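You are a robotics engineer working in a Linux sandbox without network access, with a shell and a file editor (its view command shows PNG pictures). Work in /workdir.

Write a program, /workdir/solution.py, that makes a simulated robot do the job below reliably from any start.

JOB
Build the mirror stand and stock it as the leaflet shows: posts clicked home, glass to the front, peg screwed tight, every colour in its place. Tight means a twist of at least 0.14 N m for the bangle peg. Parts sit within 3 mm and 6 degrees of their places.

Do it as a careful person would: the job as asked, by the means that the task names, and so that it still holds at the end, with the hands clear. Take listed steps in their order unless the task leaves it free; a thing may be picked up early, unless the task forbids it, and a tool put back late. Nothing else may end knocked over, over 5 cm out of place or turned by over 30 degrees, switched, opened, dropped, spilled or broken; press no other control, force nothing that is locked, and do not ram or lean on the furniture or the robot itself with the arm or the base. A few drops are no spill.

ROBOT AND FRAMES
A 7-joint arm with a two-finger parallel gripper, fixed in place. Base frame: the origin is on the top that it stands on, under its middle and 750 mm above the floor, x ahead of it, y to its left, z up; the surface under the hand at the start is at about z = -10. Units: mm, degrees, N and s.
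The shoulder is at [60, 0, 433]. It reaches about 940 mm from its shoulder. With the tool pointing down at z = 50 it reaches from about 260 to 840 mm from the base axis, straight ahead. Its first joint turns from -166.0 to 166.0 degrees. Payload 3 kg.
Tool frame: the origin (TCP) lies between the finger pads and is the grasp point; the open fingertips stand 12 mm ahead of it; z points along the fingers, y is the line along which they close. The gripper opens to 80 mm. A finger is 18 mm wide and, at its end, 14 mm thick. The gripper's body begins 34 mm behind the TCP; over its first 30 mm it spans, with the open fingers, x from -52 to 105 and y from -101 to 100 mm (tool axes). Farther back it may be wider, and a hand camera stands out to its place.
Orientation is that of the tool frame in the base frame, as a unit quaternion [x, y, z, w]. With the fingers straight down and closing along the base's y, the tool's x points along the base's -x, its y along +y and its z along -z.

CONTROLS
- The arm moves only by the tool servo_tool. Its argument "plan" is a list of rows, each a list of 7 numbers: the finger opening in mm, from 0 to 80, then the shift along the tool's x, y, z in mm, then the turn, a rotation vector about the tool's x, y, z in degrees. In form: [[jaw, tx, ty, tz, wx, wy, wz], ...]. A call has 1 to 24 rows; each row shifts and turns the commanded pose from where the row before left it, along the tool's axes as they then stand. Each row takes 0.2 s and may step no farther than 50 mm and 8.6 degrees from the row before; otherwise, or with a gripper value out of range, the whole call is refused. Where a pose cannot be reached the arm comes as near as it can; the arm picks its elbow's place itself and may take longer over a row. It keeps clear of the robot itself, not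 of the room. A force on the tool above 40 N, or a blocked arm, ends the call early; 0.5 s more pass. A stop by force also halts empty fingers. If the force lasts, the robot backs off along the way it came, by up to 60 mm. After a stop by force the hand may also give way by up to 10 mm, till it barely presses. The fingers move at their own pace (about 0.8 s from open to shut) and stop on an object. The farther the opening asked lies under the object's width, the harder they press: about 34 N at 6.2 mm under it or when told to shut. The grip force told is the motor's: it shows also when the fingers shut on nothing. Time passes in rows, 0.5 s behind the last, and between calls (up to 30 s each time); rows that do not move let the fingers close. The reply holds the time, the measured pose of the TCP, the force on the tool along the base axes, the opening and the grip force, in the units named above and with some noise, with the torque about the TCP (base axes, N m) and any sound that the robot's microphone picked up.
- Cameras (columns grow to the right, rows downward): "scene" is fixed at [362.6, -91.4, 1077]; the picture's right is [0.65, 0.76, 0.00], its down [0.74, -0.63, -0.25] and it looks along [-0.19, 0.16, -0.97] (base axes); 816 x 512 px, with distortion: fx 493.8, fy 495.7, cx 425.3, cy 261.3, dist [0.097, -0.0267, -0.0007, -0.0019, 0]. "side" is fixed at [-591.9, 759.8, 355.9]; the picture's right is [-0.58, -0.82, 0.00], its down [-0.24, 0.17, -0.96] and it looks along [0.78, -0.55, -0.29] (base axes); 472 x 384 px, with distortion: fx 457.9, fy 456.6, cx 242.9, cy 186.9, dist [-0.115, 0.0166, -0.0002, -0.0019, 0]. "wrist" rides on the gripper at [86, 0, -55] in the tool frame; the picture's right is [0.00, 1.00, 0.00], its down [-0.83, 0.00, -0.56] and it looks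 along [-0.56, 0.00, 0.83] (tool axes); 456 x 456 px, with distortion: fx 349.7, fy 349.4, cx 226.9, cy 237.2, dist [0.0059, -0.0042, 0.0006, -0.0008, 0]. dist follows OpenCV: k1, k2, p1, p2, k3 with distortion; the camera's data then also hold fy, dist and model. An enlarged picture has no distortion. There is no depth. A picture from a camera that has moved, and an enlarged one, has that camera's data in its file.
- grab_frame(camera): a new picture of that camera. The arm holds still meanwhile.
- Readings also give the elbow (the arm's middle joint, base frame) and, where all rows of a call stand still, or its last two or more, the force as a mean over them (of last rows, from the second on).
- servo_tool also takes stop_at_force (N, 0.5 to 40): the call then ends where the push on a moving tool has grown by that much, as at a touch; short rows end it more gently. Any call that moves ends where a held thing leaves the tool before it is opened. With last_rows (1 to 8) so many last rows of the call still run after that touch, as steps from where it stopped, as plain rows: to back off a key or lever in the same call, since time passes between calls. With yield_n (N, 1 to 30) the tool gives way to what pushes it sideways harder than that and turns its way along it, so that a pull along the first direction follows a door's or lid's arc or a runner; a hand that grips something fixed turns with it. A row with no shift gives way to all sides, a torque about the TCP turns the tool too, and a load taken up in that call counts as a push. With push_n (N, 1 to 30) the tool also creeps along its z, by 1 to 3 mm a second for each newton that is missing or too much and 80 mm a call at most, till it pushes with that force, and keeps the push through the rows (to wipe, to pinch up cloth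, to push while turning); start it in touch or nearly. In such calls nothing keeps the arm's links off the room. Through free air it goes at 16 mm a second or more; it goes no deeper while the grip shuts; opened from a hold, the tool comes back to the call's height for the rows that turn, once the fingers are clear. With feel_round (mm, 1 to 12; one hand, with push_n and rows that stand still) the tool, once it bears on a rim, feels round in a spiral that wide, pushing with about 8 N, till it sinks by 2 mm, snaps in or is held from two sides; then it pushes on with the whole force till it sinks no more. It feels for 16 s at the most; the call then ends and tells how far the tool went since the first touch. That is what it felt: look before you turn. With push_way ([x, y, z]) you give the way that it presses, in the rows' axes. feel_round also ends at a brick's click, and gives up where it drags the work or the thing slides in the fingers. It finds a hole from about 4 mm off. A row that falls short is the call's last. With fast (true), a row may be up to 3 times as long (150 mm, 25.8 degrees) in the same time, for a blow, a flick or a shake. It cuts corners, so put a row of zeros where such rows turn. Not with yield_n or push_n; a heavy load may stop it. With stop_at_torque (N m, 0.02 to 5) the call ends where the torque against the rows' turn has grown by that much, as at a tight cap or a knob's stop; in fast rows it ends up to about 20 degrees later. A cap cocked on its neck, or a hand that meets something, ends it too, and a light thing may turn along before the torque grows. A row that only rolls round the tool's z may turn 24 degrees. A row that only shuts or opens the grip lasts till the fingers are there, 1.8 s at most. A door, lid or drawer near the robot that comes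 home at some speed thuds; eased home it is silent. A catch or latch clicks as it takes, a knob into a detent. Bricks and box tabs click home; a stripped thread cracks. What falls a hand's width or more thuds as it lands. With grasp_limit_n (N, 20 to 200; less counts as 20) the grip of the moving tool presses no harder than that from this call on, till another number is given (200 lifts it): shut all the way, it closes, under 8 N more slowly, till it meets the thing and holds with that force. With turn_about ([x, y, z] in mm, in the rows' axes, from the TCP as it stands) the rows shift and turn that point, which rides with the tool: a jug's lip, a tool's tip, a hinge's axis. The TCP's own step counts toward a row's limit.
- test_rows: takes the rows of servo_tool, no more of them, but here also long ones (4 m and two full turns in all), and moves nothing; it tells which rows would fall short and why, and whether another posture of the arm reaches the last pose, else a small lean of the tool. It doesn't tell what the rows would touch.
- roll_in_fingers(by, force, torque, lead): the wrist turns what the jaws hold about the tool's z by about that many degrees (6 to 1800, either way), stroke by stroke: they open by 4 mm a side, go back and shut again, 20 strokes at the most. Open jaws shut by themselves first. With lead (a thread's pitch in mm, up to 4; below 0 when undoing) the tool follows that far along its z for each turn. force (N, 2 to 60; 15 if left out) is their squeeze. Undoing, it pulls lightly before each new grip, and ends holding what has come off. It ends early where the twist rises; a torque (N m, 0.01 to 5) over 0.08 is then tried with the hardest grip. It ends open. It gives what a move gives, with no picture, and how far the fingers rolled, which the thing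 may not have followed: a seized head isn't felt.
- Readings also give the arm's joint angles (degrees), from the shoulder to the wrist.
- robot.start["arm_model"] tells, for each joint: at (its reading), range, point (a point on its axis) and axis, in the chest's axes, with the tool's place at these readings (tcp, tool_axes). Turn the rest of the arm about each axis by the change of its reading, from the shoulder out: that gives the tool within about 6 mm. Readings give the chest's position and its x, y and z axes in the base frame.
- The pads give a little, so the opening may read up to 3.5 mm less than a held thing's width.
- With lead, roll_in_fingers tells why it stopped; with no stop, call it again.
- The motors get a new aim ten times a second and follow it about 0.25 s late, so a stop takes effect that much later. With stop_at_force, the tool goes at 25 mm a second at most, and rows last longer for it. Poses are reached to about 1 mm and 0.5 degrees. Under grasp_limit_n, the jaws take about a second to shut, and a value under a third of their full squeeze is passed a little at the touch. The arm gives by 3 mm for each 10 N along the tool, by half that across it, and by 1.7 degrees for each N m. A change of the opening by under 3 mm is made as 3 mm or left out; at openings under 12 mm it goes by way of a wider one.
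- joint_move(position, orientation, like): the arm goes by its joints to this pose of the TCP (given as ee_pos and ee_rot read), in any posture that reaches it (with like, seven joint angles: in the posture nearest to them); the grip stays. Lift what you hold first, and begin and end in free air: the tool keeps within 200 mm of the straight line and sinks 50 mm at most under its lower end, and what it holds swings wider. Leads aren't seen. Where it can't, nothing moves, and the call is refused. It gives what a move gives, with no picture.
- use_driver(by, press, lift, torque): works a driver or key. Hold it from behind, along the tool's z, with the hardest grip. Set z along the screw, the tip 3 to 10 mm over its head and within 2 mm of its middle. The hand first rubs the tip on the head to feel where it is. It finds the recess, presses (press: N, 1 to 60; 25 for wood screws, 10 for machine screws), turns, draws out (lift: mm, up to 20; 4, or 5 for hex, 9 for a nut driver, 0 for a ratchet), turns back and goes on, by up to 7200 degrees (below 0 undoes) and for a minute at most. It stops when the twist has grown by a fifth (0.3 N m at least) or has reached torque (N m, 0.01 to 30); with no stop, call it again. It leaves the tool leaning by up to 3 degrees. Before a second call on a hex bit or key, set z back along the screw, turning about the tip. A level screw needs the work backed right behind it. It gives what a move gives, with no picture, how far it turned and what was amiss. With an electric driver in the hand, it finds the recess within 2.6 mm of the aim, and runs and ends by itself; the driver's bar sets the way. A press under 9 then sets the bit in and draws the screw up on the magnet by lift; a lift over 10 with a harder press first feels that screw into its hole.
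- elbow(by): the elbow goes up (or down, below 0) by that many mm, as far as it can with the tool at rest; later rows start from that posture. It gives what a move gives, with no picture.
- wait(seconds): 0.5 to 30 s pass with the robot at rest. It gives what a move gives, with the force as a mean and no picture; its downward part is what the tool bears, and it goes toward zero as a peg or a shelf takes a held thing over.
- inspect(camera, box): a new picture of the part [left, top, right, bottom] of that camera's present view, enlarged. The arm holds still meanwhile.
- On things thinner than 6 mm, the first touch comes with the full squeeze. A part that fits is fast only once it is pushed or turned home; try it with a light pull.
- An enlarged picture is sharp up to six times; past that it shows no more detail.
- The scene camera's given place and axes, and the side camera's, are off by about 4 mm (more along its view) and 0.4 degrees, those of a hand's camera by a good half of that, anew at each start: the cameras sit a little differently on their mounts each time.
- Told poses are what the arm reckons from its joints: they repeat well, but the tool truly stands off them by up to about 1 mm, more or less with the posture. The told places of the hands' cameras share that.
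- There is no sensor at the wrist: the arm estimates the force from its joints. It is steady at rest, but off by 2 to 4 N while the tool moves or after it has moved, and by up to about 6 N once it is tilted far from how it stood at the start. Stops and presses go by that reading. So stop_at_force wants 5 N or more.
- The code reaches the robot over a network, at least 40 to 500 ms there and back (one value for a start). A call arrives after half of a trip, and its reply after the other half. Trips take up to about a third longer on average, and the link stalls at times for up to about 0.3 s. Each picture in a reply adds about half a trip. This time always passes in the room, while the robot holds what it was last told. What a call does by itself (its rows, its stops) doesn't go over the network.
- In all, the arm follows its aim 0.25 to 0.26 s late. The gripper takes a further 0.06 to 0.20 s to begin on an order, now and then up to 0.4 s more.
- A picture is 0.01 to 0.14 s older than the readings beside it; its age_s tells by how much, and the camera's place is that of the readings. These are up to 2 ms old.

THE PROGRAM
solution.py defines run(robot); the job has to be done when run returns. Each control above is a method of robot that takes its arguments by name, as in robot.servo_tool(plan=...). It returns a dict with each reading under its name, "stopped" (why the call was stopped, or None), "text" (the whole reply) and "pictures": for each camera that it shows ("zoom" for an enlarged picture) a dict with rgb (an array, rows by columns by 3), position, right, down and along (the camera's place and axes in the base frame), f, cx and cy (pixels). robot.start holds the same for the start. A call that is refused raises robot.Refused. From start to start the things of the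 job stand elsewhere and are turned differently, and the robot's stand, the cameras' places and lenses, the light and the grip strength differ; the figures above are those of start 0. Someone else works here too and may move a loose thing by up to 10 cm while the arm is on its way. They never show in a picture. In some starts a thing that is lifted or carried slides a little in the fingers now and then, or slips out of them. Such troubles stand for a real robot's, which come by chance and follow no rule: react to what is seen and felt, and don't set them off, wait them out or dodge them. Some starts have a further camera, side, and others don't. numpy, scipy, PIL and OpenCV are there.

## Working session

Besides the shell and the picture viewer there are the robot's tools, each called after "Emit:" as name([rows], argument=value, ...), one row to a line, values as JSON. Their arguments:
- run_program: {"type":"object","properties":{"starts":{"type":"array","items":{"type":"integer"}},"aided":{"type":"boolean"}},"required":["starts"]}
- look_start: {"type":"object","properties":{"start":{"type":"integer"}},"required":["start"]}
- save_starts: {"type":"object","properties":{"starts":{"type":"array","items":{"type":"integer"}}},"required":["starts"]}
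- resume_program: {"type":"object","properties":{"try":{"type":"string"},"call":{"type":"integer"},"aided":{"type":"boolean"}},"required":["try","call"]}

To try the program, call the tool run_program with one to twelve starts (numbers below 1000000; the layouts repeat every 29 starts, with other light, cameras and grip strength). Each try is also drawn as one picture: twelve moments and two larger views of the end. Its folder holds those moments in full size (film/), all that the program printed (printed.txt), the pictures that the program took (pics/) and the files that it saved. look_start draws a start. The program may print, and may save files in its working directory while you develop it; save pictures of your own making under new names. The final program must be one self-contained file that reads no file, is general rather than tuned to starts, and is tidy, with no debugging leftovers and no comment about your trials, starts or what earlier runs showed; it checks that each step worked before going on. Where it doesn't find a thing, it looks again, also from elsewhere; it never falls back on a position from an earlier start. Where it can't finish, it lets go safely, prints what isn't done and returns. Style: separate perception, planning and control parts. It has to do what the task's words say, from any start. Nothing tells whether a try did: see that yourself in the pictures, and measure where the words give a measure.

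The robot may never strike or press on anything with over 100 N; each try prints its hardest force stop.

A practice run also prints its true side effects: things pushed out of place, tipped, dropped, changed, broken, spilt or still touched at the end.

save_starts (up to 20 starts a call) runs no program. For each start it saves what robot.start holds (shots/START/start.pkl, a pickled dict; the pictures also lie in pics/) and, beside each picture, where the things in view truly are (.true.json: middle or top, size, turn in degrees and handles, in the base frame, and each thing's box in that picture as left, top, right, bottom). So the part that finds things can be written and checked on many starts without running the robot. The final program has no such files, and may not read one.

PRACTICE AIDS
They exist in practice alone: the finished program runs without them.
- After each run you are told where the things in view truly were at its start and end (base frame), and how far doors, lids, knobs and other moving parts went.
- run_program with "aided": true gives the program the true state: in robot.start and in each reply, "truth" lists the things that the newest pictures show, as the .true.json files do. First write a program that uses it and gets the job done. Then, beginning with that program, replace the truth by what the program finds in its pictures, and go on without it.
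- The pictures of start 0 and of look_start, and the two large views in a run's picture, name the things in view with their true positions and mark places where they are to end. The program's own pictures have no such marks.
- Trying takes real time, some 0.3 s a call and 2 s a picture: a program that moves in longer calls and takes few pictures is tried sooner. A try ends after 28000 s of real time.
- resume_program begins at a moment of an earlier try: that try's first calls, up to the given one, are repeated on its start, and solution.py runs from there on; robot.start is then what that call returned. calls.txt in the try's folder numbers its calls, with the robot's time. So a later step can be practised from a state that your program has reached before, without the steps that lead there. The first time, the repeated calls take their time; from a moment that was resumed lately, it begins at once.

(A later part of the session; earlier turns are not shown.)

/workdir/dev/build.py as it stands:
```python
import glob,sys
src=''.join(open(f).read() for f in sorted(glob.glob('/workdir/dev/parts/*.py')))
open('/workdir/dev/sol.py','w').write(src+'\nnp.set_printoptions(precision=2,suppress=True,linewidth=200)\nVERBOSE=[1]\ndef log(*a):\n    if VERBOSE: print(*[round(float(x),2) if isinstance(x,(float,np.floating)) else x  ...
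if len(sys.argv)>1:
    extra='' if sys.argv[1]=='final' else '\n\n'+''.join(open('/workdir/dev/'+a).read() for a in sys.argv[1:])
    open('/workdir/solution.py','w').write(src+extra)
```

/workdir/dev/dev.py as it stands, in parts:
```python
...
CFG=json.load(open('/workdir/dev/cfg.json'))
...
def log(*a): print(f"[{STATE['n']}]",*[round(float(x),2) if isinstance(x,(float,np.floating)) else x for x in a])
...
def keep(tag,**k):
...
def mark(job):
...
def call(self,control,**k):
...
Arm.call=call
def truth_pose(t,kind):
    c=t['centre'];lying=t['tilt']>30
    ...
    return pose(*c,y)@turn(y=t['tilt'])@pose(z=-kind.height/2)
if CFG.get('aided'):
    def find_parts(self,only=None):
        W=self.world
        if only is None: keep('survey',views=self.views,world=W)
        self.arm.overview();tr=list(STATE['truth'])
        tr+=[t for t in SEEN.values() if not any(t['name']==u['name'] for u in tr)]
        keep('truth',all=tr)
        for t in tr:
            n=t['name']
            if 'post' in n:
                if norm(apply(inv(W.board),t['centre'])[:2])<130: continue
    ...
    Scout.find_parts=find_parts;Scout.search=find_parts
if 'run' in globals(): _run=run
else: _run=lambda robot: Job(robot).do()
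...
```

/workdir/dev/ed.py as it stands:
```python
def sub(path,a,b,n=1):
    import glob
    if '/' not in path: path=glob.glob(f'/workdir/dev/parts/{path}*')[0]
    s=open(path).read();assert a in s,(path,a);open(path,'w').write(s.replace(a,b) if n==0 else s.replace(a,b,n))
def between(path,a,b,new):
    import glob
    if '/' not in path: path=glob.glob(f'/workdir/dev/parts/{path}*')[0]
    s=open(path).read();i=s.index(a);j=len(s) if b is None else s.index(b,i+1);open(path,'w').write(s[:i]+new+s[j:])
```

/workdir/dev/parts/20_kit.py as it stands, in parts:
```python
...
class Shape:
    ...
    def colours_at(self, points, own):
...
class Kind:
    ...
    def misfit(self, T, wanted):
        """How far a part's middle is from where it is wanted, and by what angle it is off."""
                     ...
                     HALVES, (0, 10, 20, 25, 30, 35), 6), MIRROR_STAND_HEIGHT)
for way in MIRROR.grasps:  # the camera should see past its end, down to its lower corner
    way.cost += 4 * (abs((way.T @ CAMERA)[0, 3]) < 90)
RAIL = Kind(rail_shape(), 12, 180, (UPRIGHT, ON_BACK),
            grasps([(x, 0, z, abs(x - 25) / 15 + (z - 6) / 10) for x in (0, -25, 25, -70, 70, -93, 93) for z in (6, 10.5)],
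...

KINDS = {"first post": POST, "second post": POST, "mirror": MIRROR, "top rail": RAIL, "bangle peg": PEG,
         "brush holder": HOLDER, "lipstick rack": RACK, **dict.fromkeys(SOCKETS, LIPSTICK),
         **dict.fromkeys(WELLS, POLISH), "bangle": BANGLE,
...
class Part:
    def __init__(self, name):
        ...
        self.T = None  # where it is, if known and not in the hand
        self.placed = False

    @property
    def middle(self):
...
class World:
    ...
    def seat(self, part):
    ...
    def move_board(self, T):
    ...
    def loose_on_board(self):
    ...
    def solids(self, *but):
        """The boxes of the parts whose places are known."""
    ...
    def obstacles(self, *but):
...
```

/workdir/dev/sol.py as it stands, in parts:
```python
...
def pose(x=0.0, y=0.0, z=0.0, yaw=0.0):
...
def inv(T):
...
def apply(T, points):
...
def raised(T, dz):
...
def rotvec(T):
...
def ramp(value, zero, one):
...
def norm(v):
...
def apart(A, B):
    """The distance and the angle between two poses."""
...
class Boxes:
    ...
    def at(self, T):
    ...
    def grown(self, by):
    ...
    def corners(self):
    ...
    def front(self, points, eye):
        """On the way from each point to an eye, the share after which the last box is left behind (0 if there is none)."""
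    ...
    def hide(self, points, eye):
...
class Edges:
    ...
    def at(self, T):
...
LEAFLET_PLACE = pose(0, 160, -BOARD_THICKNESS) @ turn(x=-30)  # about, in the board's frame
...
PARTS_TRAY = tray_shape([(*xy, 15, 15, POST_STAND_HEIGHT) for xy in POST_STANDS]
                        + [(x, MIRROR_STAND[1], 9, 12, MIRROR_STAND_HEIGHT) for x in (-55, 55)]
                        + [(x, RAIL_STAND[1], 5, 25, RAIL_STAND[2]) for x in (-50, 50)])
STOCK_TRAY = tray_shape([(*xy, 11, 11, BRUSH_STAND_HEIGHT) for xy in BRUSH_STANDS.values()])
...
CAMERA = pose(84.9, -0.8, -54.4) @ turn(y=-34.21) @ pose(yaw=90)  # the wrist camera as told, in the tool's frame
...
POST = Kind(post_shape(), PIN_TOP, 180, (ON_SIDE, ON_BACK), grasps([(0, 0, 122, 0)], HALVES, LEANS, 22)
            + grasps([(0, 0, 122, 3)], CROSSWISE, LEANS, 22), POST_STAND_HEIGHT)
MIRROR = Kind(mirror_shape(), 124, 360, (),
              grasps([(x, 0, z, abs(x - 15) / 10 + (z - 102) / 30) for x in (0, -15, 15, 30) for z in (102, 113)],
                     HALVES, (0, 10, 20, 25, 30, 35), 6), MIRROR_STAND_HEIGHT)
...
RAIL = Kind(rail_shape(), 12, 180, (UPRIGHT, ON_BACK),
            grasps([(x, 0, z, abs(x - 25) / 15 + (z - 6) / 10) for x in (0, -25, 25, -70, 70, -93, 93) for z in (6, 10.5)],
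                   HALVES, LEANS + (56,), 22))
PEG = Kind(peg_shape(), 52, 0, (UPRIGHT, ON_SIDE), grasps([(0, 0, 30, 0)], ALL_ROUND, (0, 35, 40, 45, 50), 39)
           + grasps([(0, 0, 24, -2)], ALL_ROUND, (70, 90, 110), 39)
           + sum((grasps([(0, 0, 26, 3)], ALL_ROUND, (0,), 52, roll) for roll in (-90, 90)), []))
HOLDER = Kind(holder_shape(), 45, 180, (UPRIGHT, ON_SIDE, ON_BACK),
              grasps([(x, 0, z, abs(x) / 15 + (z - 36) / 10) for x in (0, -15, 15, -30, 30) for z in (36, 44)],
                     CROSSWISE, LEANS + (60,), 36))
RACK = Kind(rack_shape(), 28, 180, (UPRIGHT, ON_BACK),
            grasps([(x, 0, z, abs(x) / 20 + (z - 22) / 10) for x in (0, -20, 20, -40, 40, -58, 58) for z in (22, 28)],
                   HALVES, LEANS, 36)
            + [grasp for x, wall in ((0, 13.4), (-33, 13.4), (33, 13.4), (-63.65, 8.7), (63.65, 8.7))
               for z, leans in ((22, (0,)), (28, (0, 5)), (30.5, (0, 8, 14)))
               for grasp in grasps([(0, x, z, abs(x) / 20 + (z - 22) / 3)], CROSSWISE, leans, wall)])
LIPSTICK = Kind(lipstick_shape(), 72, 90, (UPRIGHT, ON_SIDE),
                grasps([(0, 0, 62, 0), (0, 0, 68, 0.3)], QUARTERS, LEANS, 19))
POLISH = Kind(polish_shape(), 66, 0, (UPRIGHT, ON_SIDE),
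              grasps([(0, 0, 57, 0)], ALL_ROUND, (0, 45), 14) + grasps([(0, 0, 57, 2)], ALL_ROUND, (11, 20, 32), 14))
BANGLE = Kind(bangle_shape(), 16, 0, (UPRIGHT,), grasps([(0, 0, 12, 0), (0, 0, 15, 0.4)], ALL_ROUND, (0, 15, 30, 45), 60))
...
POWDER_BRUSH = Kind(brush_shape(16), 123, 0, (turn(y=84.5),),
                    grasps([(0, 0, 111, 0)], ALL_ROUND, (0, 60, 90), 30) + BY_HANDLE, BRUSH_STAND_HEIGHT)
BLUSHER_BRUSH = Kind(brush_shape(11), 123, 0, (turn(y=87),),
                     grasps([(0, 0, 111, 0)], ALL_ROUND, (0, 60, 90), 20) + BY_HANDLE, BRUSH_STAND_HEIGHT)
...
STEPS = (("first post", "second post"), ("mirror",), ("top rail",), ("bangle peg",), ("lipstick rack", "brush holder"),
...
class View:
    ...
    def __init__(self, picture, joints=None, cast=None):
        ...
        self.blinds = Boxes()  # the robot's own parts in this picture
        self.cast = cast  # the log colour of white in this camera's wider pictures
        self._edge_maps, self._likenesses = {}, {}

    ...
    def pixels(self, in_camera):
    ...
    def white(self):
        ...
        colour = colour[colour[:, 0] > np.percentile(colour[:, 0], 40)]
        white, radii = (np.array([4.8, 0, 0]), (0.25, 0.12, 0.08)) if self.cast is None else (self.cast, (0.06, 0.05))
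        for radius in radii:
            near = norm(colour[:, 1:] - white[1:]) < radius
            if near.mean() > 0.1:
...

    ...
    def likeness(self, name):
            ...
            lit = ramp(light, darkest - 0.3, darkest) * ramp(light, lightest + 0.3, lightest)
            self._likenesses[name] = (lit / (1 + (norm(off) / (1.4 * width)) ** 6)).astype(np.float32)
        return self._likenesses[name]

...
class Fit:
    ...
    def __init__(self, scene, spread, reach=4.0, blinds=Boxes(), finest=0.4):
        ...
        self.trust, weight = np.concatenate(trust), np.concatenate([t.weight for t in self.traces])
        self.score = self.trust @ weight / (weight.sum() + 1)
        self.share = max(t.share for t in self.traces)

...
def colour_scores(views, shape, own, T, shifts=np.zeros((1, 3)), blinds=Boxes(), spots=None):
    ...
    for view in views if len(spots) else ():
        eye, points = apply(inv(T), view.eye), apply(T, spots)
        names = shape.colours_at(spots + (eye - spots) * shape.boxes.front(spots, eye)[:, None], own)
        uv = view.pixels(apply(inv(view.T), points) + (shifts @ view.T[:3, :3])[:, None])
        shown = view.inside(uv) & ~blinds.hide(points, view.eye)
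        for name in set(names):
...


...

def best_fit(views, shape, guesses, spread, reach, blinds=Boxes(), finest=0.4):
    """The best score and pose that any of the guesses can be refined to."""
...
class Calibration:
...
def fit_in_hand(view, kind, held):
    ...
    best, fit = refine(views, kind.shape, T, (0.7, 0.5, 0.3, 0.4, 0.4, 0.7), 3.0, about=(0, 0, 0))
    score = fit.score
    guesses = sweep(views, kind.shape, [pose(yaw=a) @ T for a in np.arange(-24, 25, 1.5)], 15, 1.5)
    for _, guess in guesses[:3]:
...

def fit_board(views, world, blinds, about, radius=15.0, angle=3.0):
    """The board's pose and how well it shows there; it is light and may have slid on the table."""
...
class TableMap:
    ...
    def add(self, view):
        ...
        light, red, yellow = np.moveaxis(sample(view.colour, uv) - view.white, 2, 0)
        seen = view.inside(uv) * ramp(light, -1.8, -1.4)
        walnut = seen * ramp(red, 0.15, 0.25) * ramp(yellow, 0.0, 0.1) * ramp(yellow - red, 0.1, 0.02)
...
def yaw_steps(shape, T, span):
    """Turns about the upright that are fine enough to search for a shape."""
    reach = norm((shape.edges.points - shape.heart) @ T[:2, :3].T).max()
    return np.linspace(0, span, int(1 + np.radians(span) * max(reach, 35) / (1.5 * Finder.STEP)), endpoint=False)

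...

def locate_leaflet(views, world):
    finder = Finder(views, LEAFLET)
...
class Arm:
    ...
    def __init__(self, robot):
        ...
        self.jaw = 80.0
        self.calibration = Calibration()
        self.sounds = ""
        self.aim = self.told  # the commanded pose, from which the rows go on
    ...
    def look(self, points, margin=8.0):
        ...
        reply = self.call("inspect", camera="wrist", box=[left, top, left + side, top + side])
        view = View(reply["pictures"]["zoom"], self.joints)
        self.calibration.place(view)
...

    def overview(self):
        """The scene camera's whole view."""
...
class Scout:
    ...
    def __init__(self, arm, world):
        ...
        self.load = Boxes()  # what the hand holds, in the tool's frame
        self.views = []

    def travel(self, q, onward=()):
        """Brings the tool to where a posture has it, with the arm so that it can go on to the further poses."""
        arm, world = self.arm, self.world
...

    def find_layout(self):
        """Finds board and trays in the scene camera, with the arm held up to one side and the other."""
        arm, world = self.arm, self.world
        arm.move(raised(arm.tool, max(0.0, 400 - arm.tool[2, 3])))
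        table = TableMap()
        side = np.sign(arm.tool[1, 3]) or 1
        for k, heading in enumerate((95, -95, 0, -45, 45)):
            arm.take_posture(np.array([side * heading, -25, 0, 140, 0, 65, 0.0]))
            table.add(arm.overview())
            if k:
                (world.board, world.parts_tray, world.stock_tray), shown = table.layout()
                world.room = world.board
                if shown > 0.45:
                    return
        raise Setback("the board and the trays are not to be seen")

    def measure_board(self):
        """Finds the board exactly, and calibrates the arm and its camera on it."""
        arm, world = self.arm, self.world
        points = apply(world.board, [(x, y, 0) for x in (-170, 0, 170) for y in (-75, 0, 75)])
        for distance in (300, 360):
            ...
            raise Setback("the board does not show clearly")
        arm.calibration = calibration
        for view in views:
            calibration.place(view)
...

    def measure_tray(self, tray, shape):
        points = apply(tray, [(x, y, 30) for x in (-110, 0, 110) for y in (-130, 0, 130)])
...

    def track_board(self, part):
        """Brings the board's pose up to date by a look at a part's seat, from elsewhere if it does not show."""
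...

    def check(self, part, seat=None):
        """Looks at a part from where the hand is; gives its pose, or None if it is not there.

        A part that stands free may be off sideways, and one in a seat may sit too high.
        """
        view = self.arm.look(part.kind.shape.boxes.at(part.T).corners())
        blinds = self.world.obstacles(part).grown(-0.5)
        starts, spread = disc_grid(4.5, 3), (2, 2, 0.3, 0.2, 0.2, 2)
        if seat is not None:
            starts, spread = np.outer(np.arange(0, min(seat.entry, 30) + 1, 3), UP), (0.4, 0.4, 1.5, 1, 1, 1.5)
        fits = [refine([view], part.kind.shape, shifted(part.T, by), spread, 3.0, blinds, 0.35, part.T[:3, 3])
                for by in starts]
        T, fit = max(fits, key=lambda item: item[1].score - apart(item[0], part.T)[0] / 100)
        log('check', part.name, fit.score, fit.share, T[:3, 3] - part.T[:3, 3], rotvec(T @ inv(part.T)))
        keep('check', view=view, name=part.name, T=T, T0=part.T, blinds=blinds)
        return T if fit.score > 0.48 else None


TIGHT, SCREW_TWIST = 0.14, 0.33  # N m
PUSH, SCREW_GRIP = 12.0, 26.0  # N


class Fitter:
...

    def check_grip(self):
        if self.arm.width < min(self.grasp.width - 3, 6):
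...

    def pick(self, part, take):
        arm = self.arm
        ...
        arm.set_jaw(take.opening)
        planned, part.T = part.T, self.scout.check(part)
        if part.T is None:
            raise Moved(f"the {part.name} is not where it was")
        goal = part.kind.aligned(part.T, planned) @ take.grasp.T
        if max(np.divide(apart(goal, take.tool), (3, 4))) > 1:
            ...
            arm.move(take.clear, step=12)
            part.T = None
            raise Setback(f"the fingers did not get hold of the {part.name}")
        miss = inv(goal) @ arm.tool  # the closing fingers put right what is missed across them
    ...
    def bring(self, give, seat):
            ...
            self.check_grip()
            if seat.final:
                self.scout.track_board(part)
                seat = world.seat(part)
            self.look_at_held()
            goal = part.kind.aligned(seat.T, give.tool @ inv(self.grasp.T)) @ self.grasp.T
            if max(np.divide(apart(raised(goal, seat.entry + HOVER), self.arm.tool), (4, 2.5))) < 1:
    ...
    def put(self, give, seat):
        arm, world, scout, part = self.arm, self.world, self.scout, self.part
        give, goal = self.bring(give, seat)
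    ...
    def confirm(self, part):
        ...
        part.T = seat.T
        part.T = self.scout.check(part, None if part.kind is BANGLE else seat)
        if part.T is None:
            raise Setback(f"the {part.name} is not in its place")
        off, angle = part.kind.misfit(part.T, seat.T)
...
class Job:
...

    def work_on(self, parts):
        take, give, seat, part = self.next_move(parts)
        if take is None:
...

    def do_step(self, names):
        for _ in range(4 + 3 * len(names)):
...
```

View /tmp/a.png

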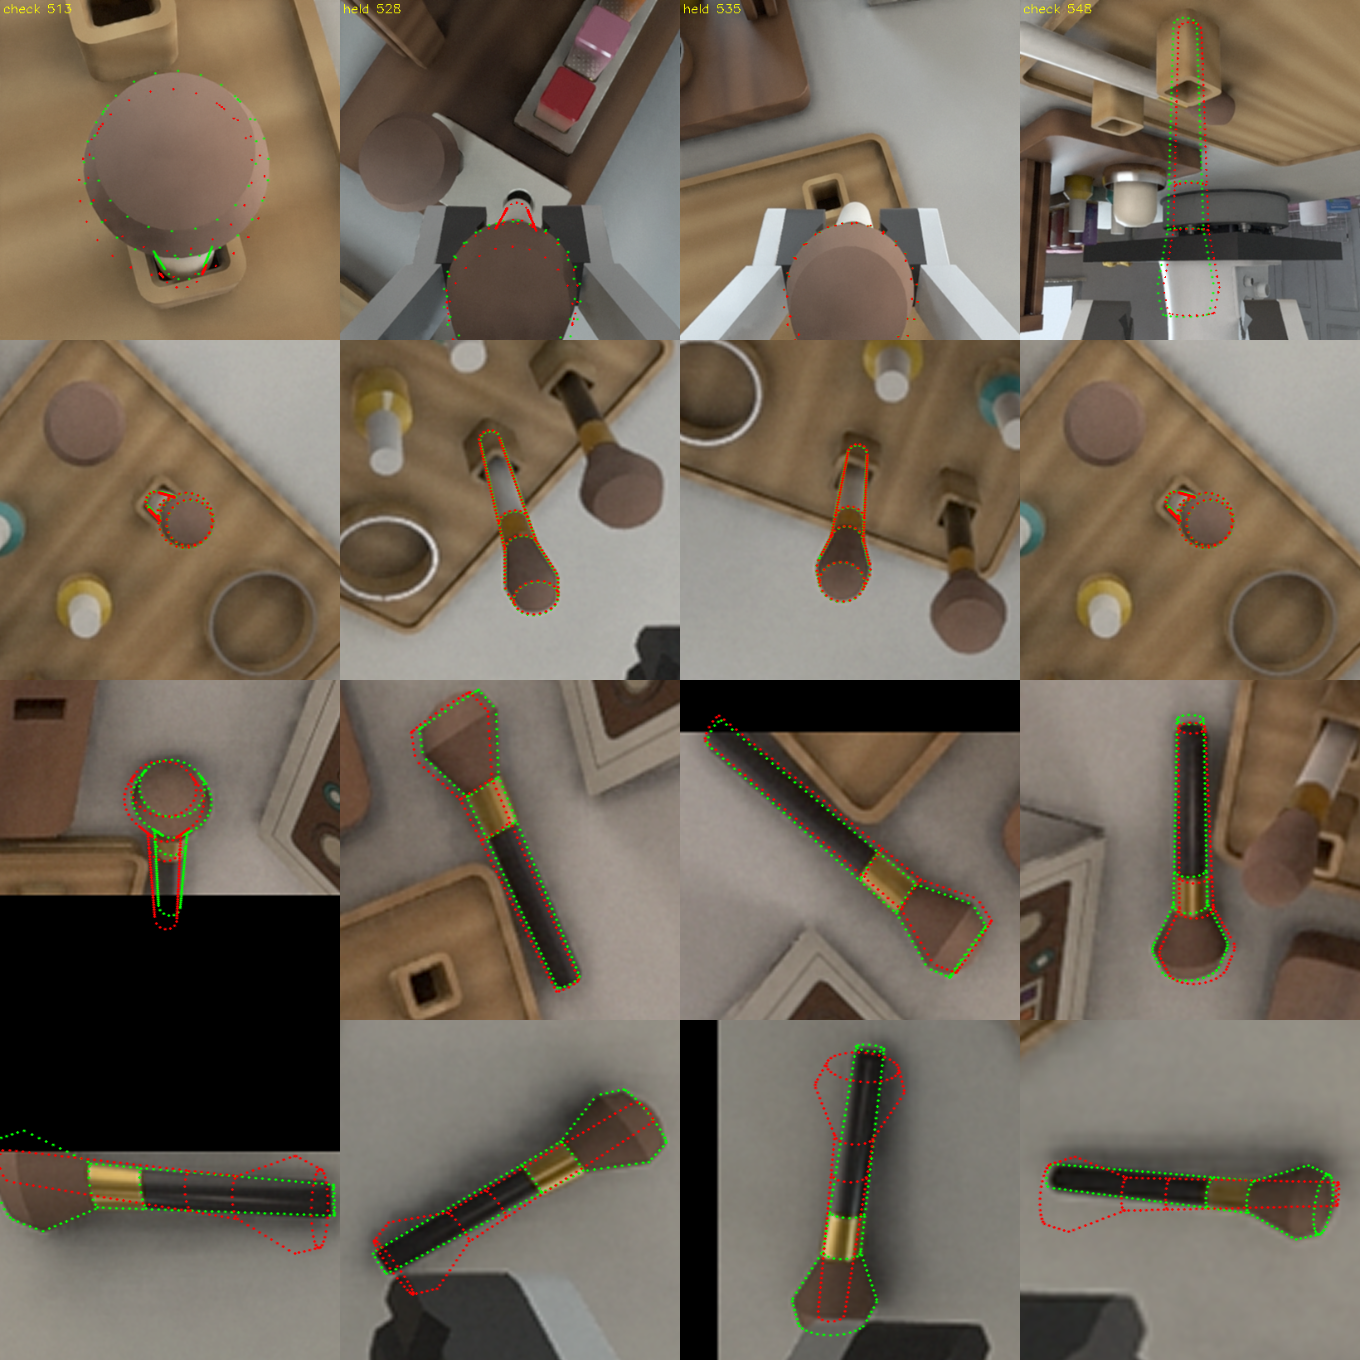

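```bash
cd /workdir/dev && python3 - <<'EOF'
from ed import *
sub('30','''        white, radii = (np.array([4.8, 0, 0]), (0.25, 0.12, 0.08)) if self.cast is None else (self.cast, (0.06, 0.05))
        for radius in radii:
''','''        white = np.array([np.nan, *((0, 0) if self.cast is None else self.cast)])
        for radius in (0.25, 0.12, 0.08) if self.cast is None else (0.07, 0.05):
''')
sub('30','''            self._likenesses[name] = (lit / (1''','''            self._likenesses[name] = (np.nan_to_num(lit, nan=1.0) / (1''')
sub('30',"self.cast = cast  # the log colour of white in this camera's wider pictures","self.cast = cast  # the hue that white has in this camera's wider pictures")
sub('30',"shown = view.inside(uv) & ~blinds.hide(points, view.eye)","shown = view.inside(uv) & ~(blinds + view.blinds).hide(fronts, view.eye)")
sub('30','''        eye, points = apply(inv(T), view.eye), apply(T, spots)
        names = shape.colours_at(spots + (eye - spots) * shape.boxes.front(spots, eye)[:, None], own)
        uv = view.pixels(apply(inv(view.T), points) +''','''        eye = apply(inv(T), view.eye)
        fronts = spots + (eye - spots) * shape.boxes.front(spots, eye)[:, None]
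        names, fronts = shape.colours_at(fronts, own), apply(T, fronts)
        uv = view.pixels(apply(inv(view.T), fronts) +''')
sub('30','''        self.score = self.trust @ weight / (weight.sum() + 1)
''','''        self.evidence = self.trust @ weight
        self.score = self.evidence / (weight.sum() + 1)
''')
sub('32','seen = view.inside(uv) * ramp(light, -1.8, -1.4)','seen = view.inside(uv) * ramp(np.nan_to_num(light), -1.8, -1.4)')
between('32','    score = fit.score\n    guesses = sweep(views, kind.shape','def fit_board','''    score, evidence = fit.score, fit.evidence
    guesses = sweep(views, kind.shape, [pose(yaw=a) @ T for a in np.arange(-24, 25, 1.5)], 15, 1.5)
    for _, guess in guesses[:3]:
        slid_to, fit = refine(views, kind.shape, guess, (2, 2, 0.3, 0.4, 0.4, 2), 3.0, about=(0, 0, 0))
        doubt = 0.04 + sum(apart(slid_to @ inv(T), pose())) / 200
        if fit.score - doubt > score and fit.evidence > evidence:
            best, score = slid_to, fit.score - doubt
    return pads @ best, score


def fit_closely(view, part, blinds, seat=None):
    """A part's pose in a close view, or None if it does not show.

    A part that stands free may be off sideways, and one in a seat may sit too high.
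    """
    shape = part.kind.shape
    if seat is None:
        yaws = np.arange(-5, 6) * 70 / max(level_reach(shape, part.T), 28)
        guesses = [T for _, T in sweep([view], shape, spun(part.T, yaws, shape.heart), 6, 1.2, blinds)[:4]]
        spread = (1.5, 1.5, 0.3, 0.2, 0.2, 2)
    else:
        guesses = [raised(part.T, dz) for dz in np.arange(3, min(seat.entry, 30) + 1, 3)]
        spread = (0.4, 0.4, 1.5, 1, 1, 1.5)
    fits = [refine([view], shape, T, spread, 3.0, blinds, 0.35, part.T[:3, 3]) for T in [part.T] + guesses]
    T, fit = max(fits, key=lambda item: item[1].score - apart(item[0], part.T)[0] / 100)
    colour = colour_scores([view], shape, part.colour, T, blinds=blinds)[0]
    log('check', part.name, fit.score, colour, fit.share, T[:3, 3] - part.T[:3, 3], rotvec(T @ inv(part.T)))
    keep('check', view=view, name=part.name, T=T, T0=part.T, blinds=blinds)
    return T if fit.score > 0.52 - 0.16 * ramp(colour, 0.1, 0.5) else None


''')
sub('34','''    reach = norm((shape.edges.points - shape.heart) @ T[:2, :3].T).max()
    return np.linspace(0, span, int(1 + np.radians(span) * max(reach, 35) / (1.5 * Finder.STEP)), endpoint=False)''','''    count = np.radians(span) * max(level_reach(shape, T), 35) / (1.5 * Finder.STEP)
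    return np.linspace(0, span, 1 + int(count), endpoint=False)''')
sub('30','def best_fit(','''def level_reach(shape, T):
    """How far a shape reaches sideways from its heart."""
    return norm((shape.edges.points - shape.heart) @ T[:2, :3].T).max()


def best_fit(''')
sub('34','''def locate_leaflet''','''def relocate(views, world, part):
    """A part's pose as the views show it near where it was: None if it is gone, the old one if they do not show the place."""
    finder = Finder(views, part.kind.shape, part.colour, world.solids(part).grown(-0.5))
    views = finder.views_of(part.T)
    if len(views) < 2:
        return part.T
    score, T = finder.settle(views, part.T, LEVEL)
    log('relocate', part.name, score, *apart(T, part.T))
    return T if score > LIKELY else None


def locate_leaflet''')
sub('20','''        self.placed = False

    @property''','''        self.last_place = None  # round where to look for it otherwise
        self.placed = False

    def lose(self):
        self.last_place, self.T, self.placed = self.middle, None, False

    @property''')
sub('20','''for way in MIRROR.grasps:  # the camera should see past its end, down to its lower corner
    way.cost += 4 * (abs((way.T @ CAMERA)[0, 3]) < 90)
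''','')
sub('20','''
KINDS = {''','''
for way in MIRROR.grasps:  # the camera should see past the mirror's end, down to its lower corner
    way.cost += 4 * (abs((way.T @ CAMERA)[0, 3]) < 90)
for way in POST.grasps + LIPSTICK.grasps + POLISH.grasps + POWDER_BRUSH.grasps + BLUSHER_BRUSH.grasps:
    way.cost += 4 * ramp(norm((way.T @ CAMERA)[:2, 3]), 55, 20)  # and it should see slim things from their side

KINDS = {''')
sub('60','''        self.calibration = Calibration()
''','''        self.calibration, self.cast = Calibration(), None
''')
sub('60','View(reply["pictures"]["zoom"], self.joints)','View(reply["pictures"]["zoom"], self.joints, self.cast)')
between('60','    def overview(self)',None,'''    def overview(self, camera):
        """A camera's whole view."""
        height, width = self.lenses[camera]["rgb"].shape[:2]
        return View(self.call("inspect", camera=camera, box=[0, 0, width, height])["pictures"]["zoom"])
''')
between('62','    def find_layout','    def measure_board','''    def find_layout(self):
        """Finds the board and the trays roughly, with the arm held high at one heading after another."""
        arm, world = self.arm, self.world
        arm.move(raised(arm.tool, max(0.0, 400 - arm.tool[2, 3])))
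        table = TableMap()
        side = np.sign(arm.tool[1, 3]) or 1
        for heading in (85, 30, -30, -85, 0):
            arm.take_posture(np.array([side * heading, -20, 0, 120, 0, 102, 0.0]))
            for camera in ("scene", "wrist"):
                table.add(arm.overview(camera))
            poses, shown = table.layout()
            log('layout', shown)
            if shown > 0.7:
                break
        if shown < 0.4:
            raise Setback("the board and the trays are not to be seen")
        world.board, world.parts_tray, world.stock_tray = poses
        world.room = world.board

''')
sub('62','''        arm.calibration = calibration
''','''        arm.calibration, arm.cast = calibration, np.median([view.white[1:] for view in views], 0)
''')
between('62','    def measure_tray','    def track_board','''    def look_over(self, centre, count=3):
        """Wide pictures of the table round a point."""
        points = disc_grid(160, 110) + (*centre[:2], self.world.table + 36)
        return self.look_round(points, 400, count, 150, 20)

    def measure_tray(self, rough, shape):
        views = []
        for _ in range(2):
            views += self.look_over(rough[:3, 3])
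            score, tray = locate_tray(views, shape, rough)
            log('tray', score)
            if score > LIKELY:
                return tray, views
        raise Setback("a tray does not show clearly")

    def measure_leaflet(self, views):
        """Finds the leaflet; as long as it is not found, all the room where it may stand is avoided."""
        world = self.world
        points = apply(world.board @ LEAFLET_PLACE, [(x, -40, z) for x in (0, 125, 250) for z in (40, 120)])
        for _ in range(2):
            views += self.look_round(points, 400, 1, 200, 45)
            score, leaflet = locate_leaflet(views, world)
            log('leaflet', score)
            if score > SURE:
                world.leaflet = leaflet
                return

    def survey(self):
        """Finds everything that is on the table."""
        world = self.world
        self.find_layout()
        views = self.measure_board()
        self.measure_leaflet(views)
        world.stock_tray, stock_views = self.measure_tray(world.stock_tray, STOCK_TRAY)
        world.parts_tray, parts_views = self.measure_tray(world.parts_tray, PARTS_TRAY)
        views += stock_views + parts_views
        keep('survey', views=views, world=world)
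        for part in world.parts.values():
            part.last_place = (world.parts_tray if part.kind in (POST, MIRROR, RAIL, PEG) else world.stock_tray)[:3, 3]
            self.spot(part, views, part.last_place, SURE)
        self.find_lost()

    def spot(self, part, views, centre, least, radius=330):
        """Takes a part's pose from the views if it shows well enough; gives the best sighting anyway."""
        score, T = locate(views, self.world, part, centre, radius)
        log('spot', part.name, score, None if T is None else (apply(T, part.kind.middle), T[:3, 2]))
        if score > least:
            part.T = T
        return score, T

    def review(self, views):
        """Brings the trays and the loose parts that some views show up to date."""
        world = self.world
        for tray, shape in ((world.parts_tray, PARTS_TRAY), (world.stock_tray, STOCK_TRAY)):
            score, T = locate_tray(views, shape, tray, 110)
            if score > SURE and apart(T, tray)[0] > 3:
                log('tray moved', score, *apart(T, tray))
                tray[:] = T
        for part in world.parts.values():
            if part.T is not None and not part.placed:
                part.last_place, part.T = part.middle, relocate(views, world, part)

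    def find_lost(self):
        """Searches for every part whose place is not known: round where it was last, then all over the table."""
        world = self.world
        stops = [apply(world.board, (x, y, 0)) for x, y in ((0, 0), (330, 60), (500, -150), (0, -220), (-500, -150), (-330, 60))]
        while lost := [part for part in world.parts.values() if part.T is None]:
            part = lost[0]
            for centre in [part.last_place] + sorted(stops, key=lambda stop: norm(stop - part.last_place)):
                views = self.look_over(centre)
                keep('search', views=views, world=world, name=part.name)
                self.review(views)
                score, T = self.spot(part, views, centre, SURE)
                if part.T is None and score > 0.22:
                    views += self.look_round(part.kind.shape.boxes.at(T).corners(), 260, 2, 45)
                    self.spot(part, views, apply(T, part.kind.middle), LIKELY, 100)
                for other in lost[1:]:
                    if other.T is None:
                        self.spot(other, views, centre, SURE)
                if part.T is not None:
                    break
            else:
                raise Setback(f"the {part.name} is not to be found")

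''')
sub('62','''        self.views = []

    def travel''','''
    def travel''')
between('62','    def check(self',None,'''    def check(self, part, seat=None):
        """Looks at a part from where the hand is and takes its pose from that; tells whether it is there."""
        view = self.arm.look(part.kind.shape.boxes.at(part.T).corners())
        T = fit_closely(view, part, self.world.obstacles(part).grown(-0.5), seat)
        if T is None:
            part.lose()
        part.T = T
        return T is not None

    def inspect_work(self):
        """Looks at the board from several sides; a part that is not in its place any more counts as lost."""
        world = self.world
        placed = [part for part in world.parts.values() if part.placed]
        views = self.look_round(np.array([part.middle for part in placed]), 340, 3, 70, 35, placed)
        board, score = fit_board(views, world, world.loose_on_board().grown(1.0), world.board[:3, 3])
        if score > 0.4:
            world.move_board(board)
        keep('final', views=views, world=world)
        for part in placed:
            if part.kind not in (POST, MIRROR, RAIL, PEG, RACK, HOLDER) and relocate(views, world, part) is None:
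                part.lose()
''')
sub('64','''        planned, part.T = part.T, self.scout.check(part)
        if part.T is None:
''','''        planned = part.T
        if not self.scout.check(part):
''')
sub('64','''            part.T = None
            raise Setback(f"the fingers''','''            part.lose()
            raise Setback(f"the fingers''')
between('64','    def check_grip','    def pick','''    def has_dropped(self):
        """Whether the part has left the fingers; it then counts as lost below the hand."""
        if self.part is None or self.arm.width > min(self.grasp.width - 3, 6):
            return False
        print(f"The {self.part.name} has slipped out of the hand.")
        self.part.last_place = self.arm.tool[:3, 3]
        self.hold(None, None)
        return True

    def check_grip(self):
        if self.has_dropped():
            raise Moved("the hand is empty")

''')
sub('64','''        part.T = self.scout.check(part, None if part.kind is BANGLE else seat)
        if part.T is None:
''','''        if not self.scout.check(part, None if part.kind is BANGLE else seat):
''')
sub('64','''        if seat.final:
            self.confirm(part)
''','''        if seat.final:
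            self.confirm(part)
        else:
            scout.check(part)
''')
sub('64','arm, world, scout, part = self.arm, self.world, self.scout, self.part','arm, scout, part = self.arm, self.scout, self.part')
sub('70','''            if part.T is None:
                self.scout.search(part)
''','')
sub('70','''    def work_on(self, parts):
''','''    def find_lost(self):
        """Searches for lost parts; one that turns up in its place is done."""
        lost = [part for part in self.world.parts.values() if part.T is None]
        if lost:
            self.arm.set_jaw(min(80, self.arm.width + 30))
            self.scout.find_lost()
        for part in lost:
            off, angle = part.kind.misfit(part.T, self.world.seat(part).T)
            part.placed = off < 2.5 and angle < 5

    def work_on(self, parts):
''')
between('70','    def do_step',None,'''    def open_parts(self, names):
        return [self.world.parts[name] for name in names if not self.world.parts[name].placed]

    def do_step(self, names):
        for _ in range(6 + 4 * len(names)):
            try:
                self.find_lost()
                if not self.open_parts(names):
                    return
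                mark(self)
                self.work_on(self.open_parts(names))
            except Setback as setback:
                print("Setback:", setback)
                self.recover(setback)
        raise Setback("a step does not work out")

    def recover(self, setback):
        """Gets the hand empty, and keeps in mind where things went wrong."""
        fitter = self.fitter
        if not fitter.has_dropped() and fitter.station is not None and not isinstance(setback, Moved):
            self.world.mishaps.append(fitter.station.tool)
        if fitter.part is not None:
            fitter.set_down()

    def do(self):
        self.scout.survey()
        for _ in range(3):
            for names in STEPS:
                self.do_step(names)
            self.scout.inspect_work()
            if not self.open_parts(KINDS):
                return


def run(robot):
    job = Job(robot)
    try:
        job.do()
    except Setback as setback:
        print("Stopping:", setback)
    left = [part.name for part in job.open_parts(KINDS)]
    print("Not done: " + ", ".join(left) if left else "The mirror stand is built and stocked.")
''')
between('/workdir/dev/dev.py',"def truth_pose","if 'run' in globals()",'''if CFG.get('aided'):
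    SEEN={}
    _look=Arm.look
    def look(self,*a):
        v=_look(self,*a);SEEN.update({(t['name'],str(t['centre']) if 'post' in t['name'] else ''):t for t in STATE['truth']});return v
    Arm.look=look
    _survey=Scout.survey
    def survey(self): _survey(self);keep('truth',all=list(SEEN.values()))
    Scout.survey=survey
''')
EOF
python3 build.py; cat plant.py pl.sh
```

```text
from vis import *
from tr import truth
import time,sys
LAY=pickle.load(open('/workdir/dev/lay.pkl','rb'))
def truth_pose(t,kind):
    c=t['centre'];lying=t['tilt']>30
    if not lying: return pose(*c,t['yaw'])@pose(z=-kind.height/2)
    y=t['yaw']-(90 if 'brush' in t['name'] else 0)
    return pose(*c,y)@turn(y=t['tilt'])@pose(z=-kind.height/2)
def world_of(s):
    W=World();T=truth(s);d={t['name']:t for t in T};z=d['mirror']['foot_top_z'][0]
    B,A,S=[t.copy() for t in LAY[s]];B[2,3]=z-6+BOARD_THICKNESS
    W.board=B;W.parts_tray=truth_pose(d['mirror'],MIRROR)@pose(0,-95);W.stock_tray=truth_pose(d['white blusher brush'],BLUSHER_BRUSH)@pose(20,-90);W.stock_tray[2,3]=z
    W.leaflet=B@pose(0,172,-21)@turn(x=-30)
    posts=iter(['second post','first post'])
    for t in T:
        p=W.parts[next(posts) if 'post' in t['name'] else t['name']];p.T=truth_pose(t,p.kind)
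    return W
def seats(W): return {n:W.seat(W.parts[n]) for st in STEPS for n in st}
if __name__=='__main__':
  for s in map(int,sys.argv[1:]):
    W=world_of(s);t0=time.time();out=[];S=seats(W)
    for step in map(list,STEPS):
      while step:
        plans=[]
        for n in step:
            p=W.parts[n];opt=[g for g in p.kind.grasps if g.lean<1 or 'peg' not in n]
            plans.append((plan_move(W,p,S[n],opt),n,opt))
            if plans[-1][0][0]<6: break
        (c,a,b,to),n,opt=min(plans,key=lambda x:x[0][0]);step.remove(n);p=W.parts[n];seat=S[n]
        if a is None: out.append(f"**{n[:12]}:T{len(stations(W,p,present_seat(p,p.T),p.kind.grasps,True))}G{len(stations(W,p,seat,opt,False))}")
        elif c>6: out.append(f"{n[:8]}:{c:.0f}/l{a.grasp.lean:.0f}"+('/RE' if to is not seat else ''))
        p.T=seat.T
    print(s,round(time.time()-t0),' '.join(out),flush=True)
cd /workdir/dev; python3 build.py; export OMP_NUM_THREADS=1 OPENBLAS_NUM_THREADS=1
a=("$@"); n=${#a[@]}; h=$((n/2))
(python3 plant.py ${a[@]:0:$h} > /tmp/a.txt 2>&1 &  python3 plant.py ${a[@]:$h} > /tmp/b.txt 2>&1; wait); cat /tmp/a.txt /tmp/b.txt | awk 'NF>2'Traceback (most recent call last):
  File "<stdin>", line 21, in <module>
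  File "/workdir/dev/ed.py", line 8, in between
    s=open(path).read();i=s.index(a);j=len(s) if b is None else s.index(b,i+1);open(path,'w').write(s[:i]+new+s[j:])
                          ~~~~~~~^^^
ValueError: substring not found
```

```bash
d=$(ls -td /tmp/bash_jobs.*/* | head -3); for x in $d; do echo $x; ls -la $x | tail -n +4; done; grep -rl "def fit_closely" /tmp 2>/dev/null | head
```

```text
/tmp/bash_jobs.1000/247e4a6678a4
-rw-r--r-- 1 agent agent    5 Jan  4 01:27 pid
-rw-r--r-- 1 agent agent    0 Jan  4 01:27 stderr
-rw-r--r-- 1 agent agent   33 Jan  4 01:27 stdout
-rw-r--r-- 1 agent agent  312 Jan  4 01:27 waiter
```

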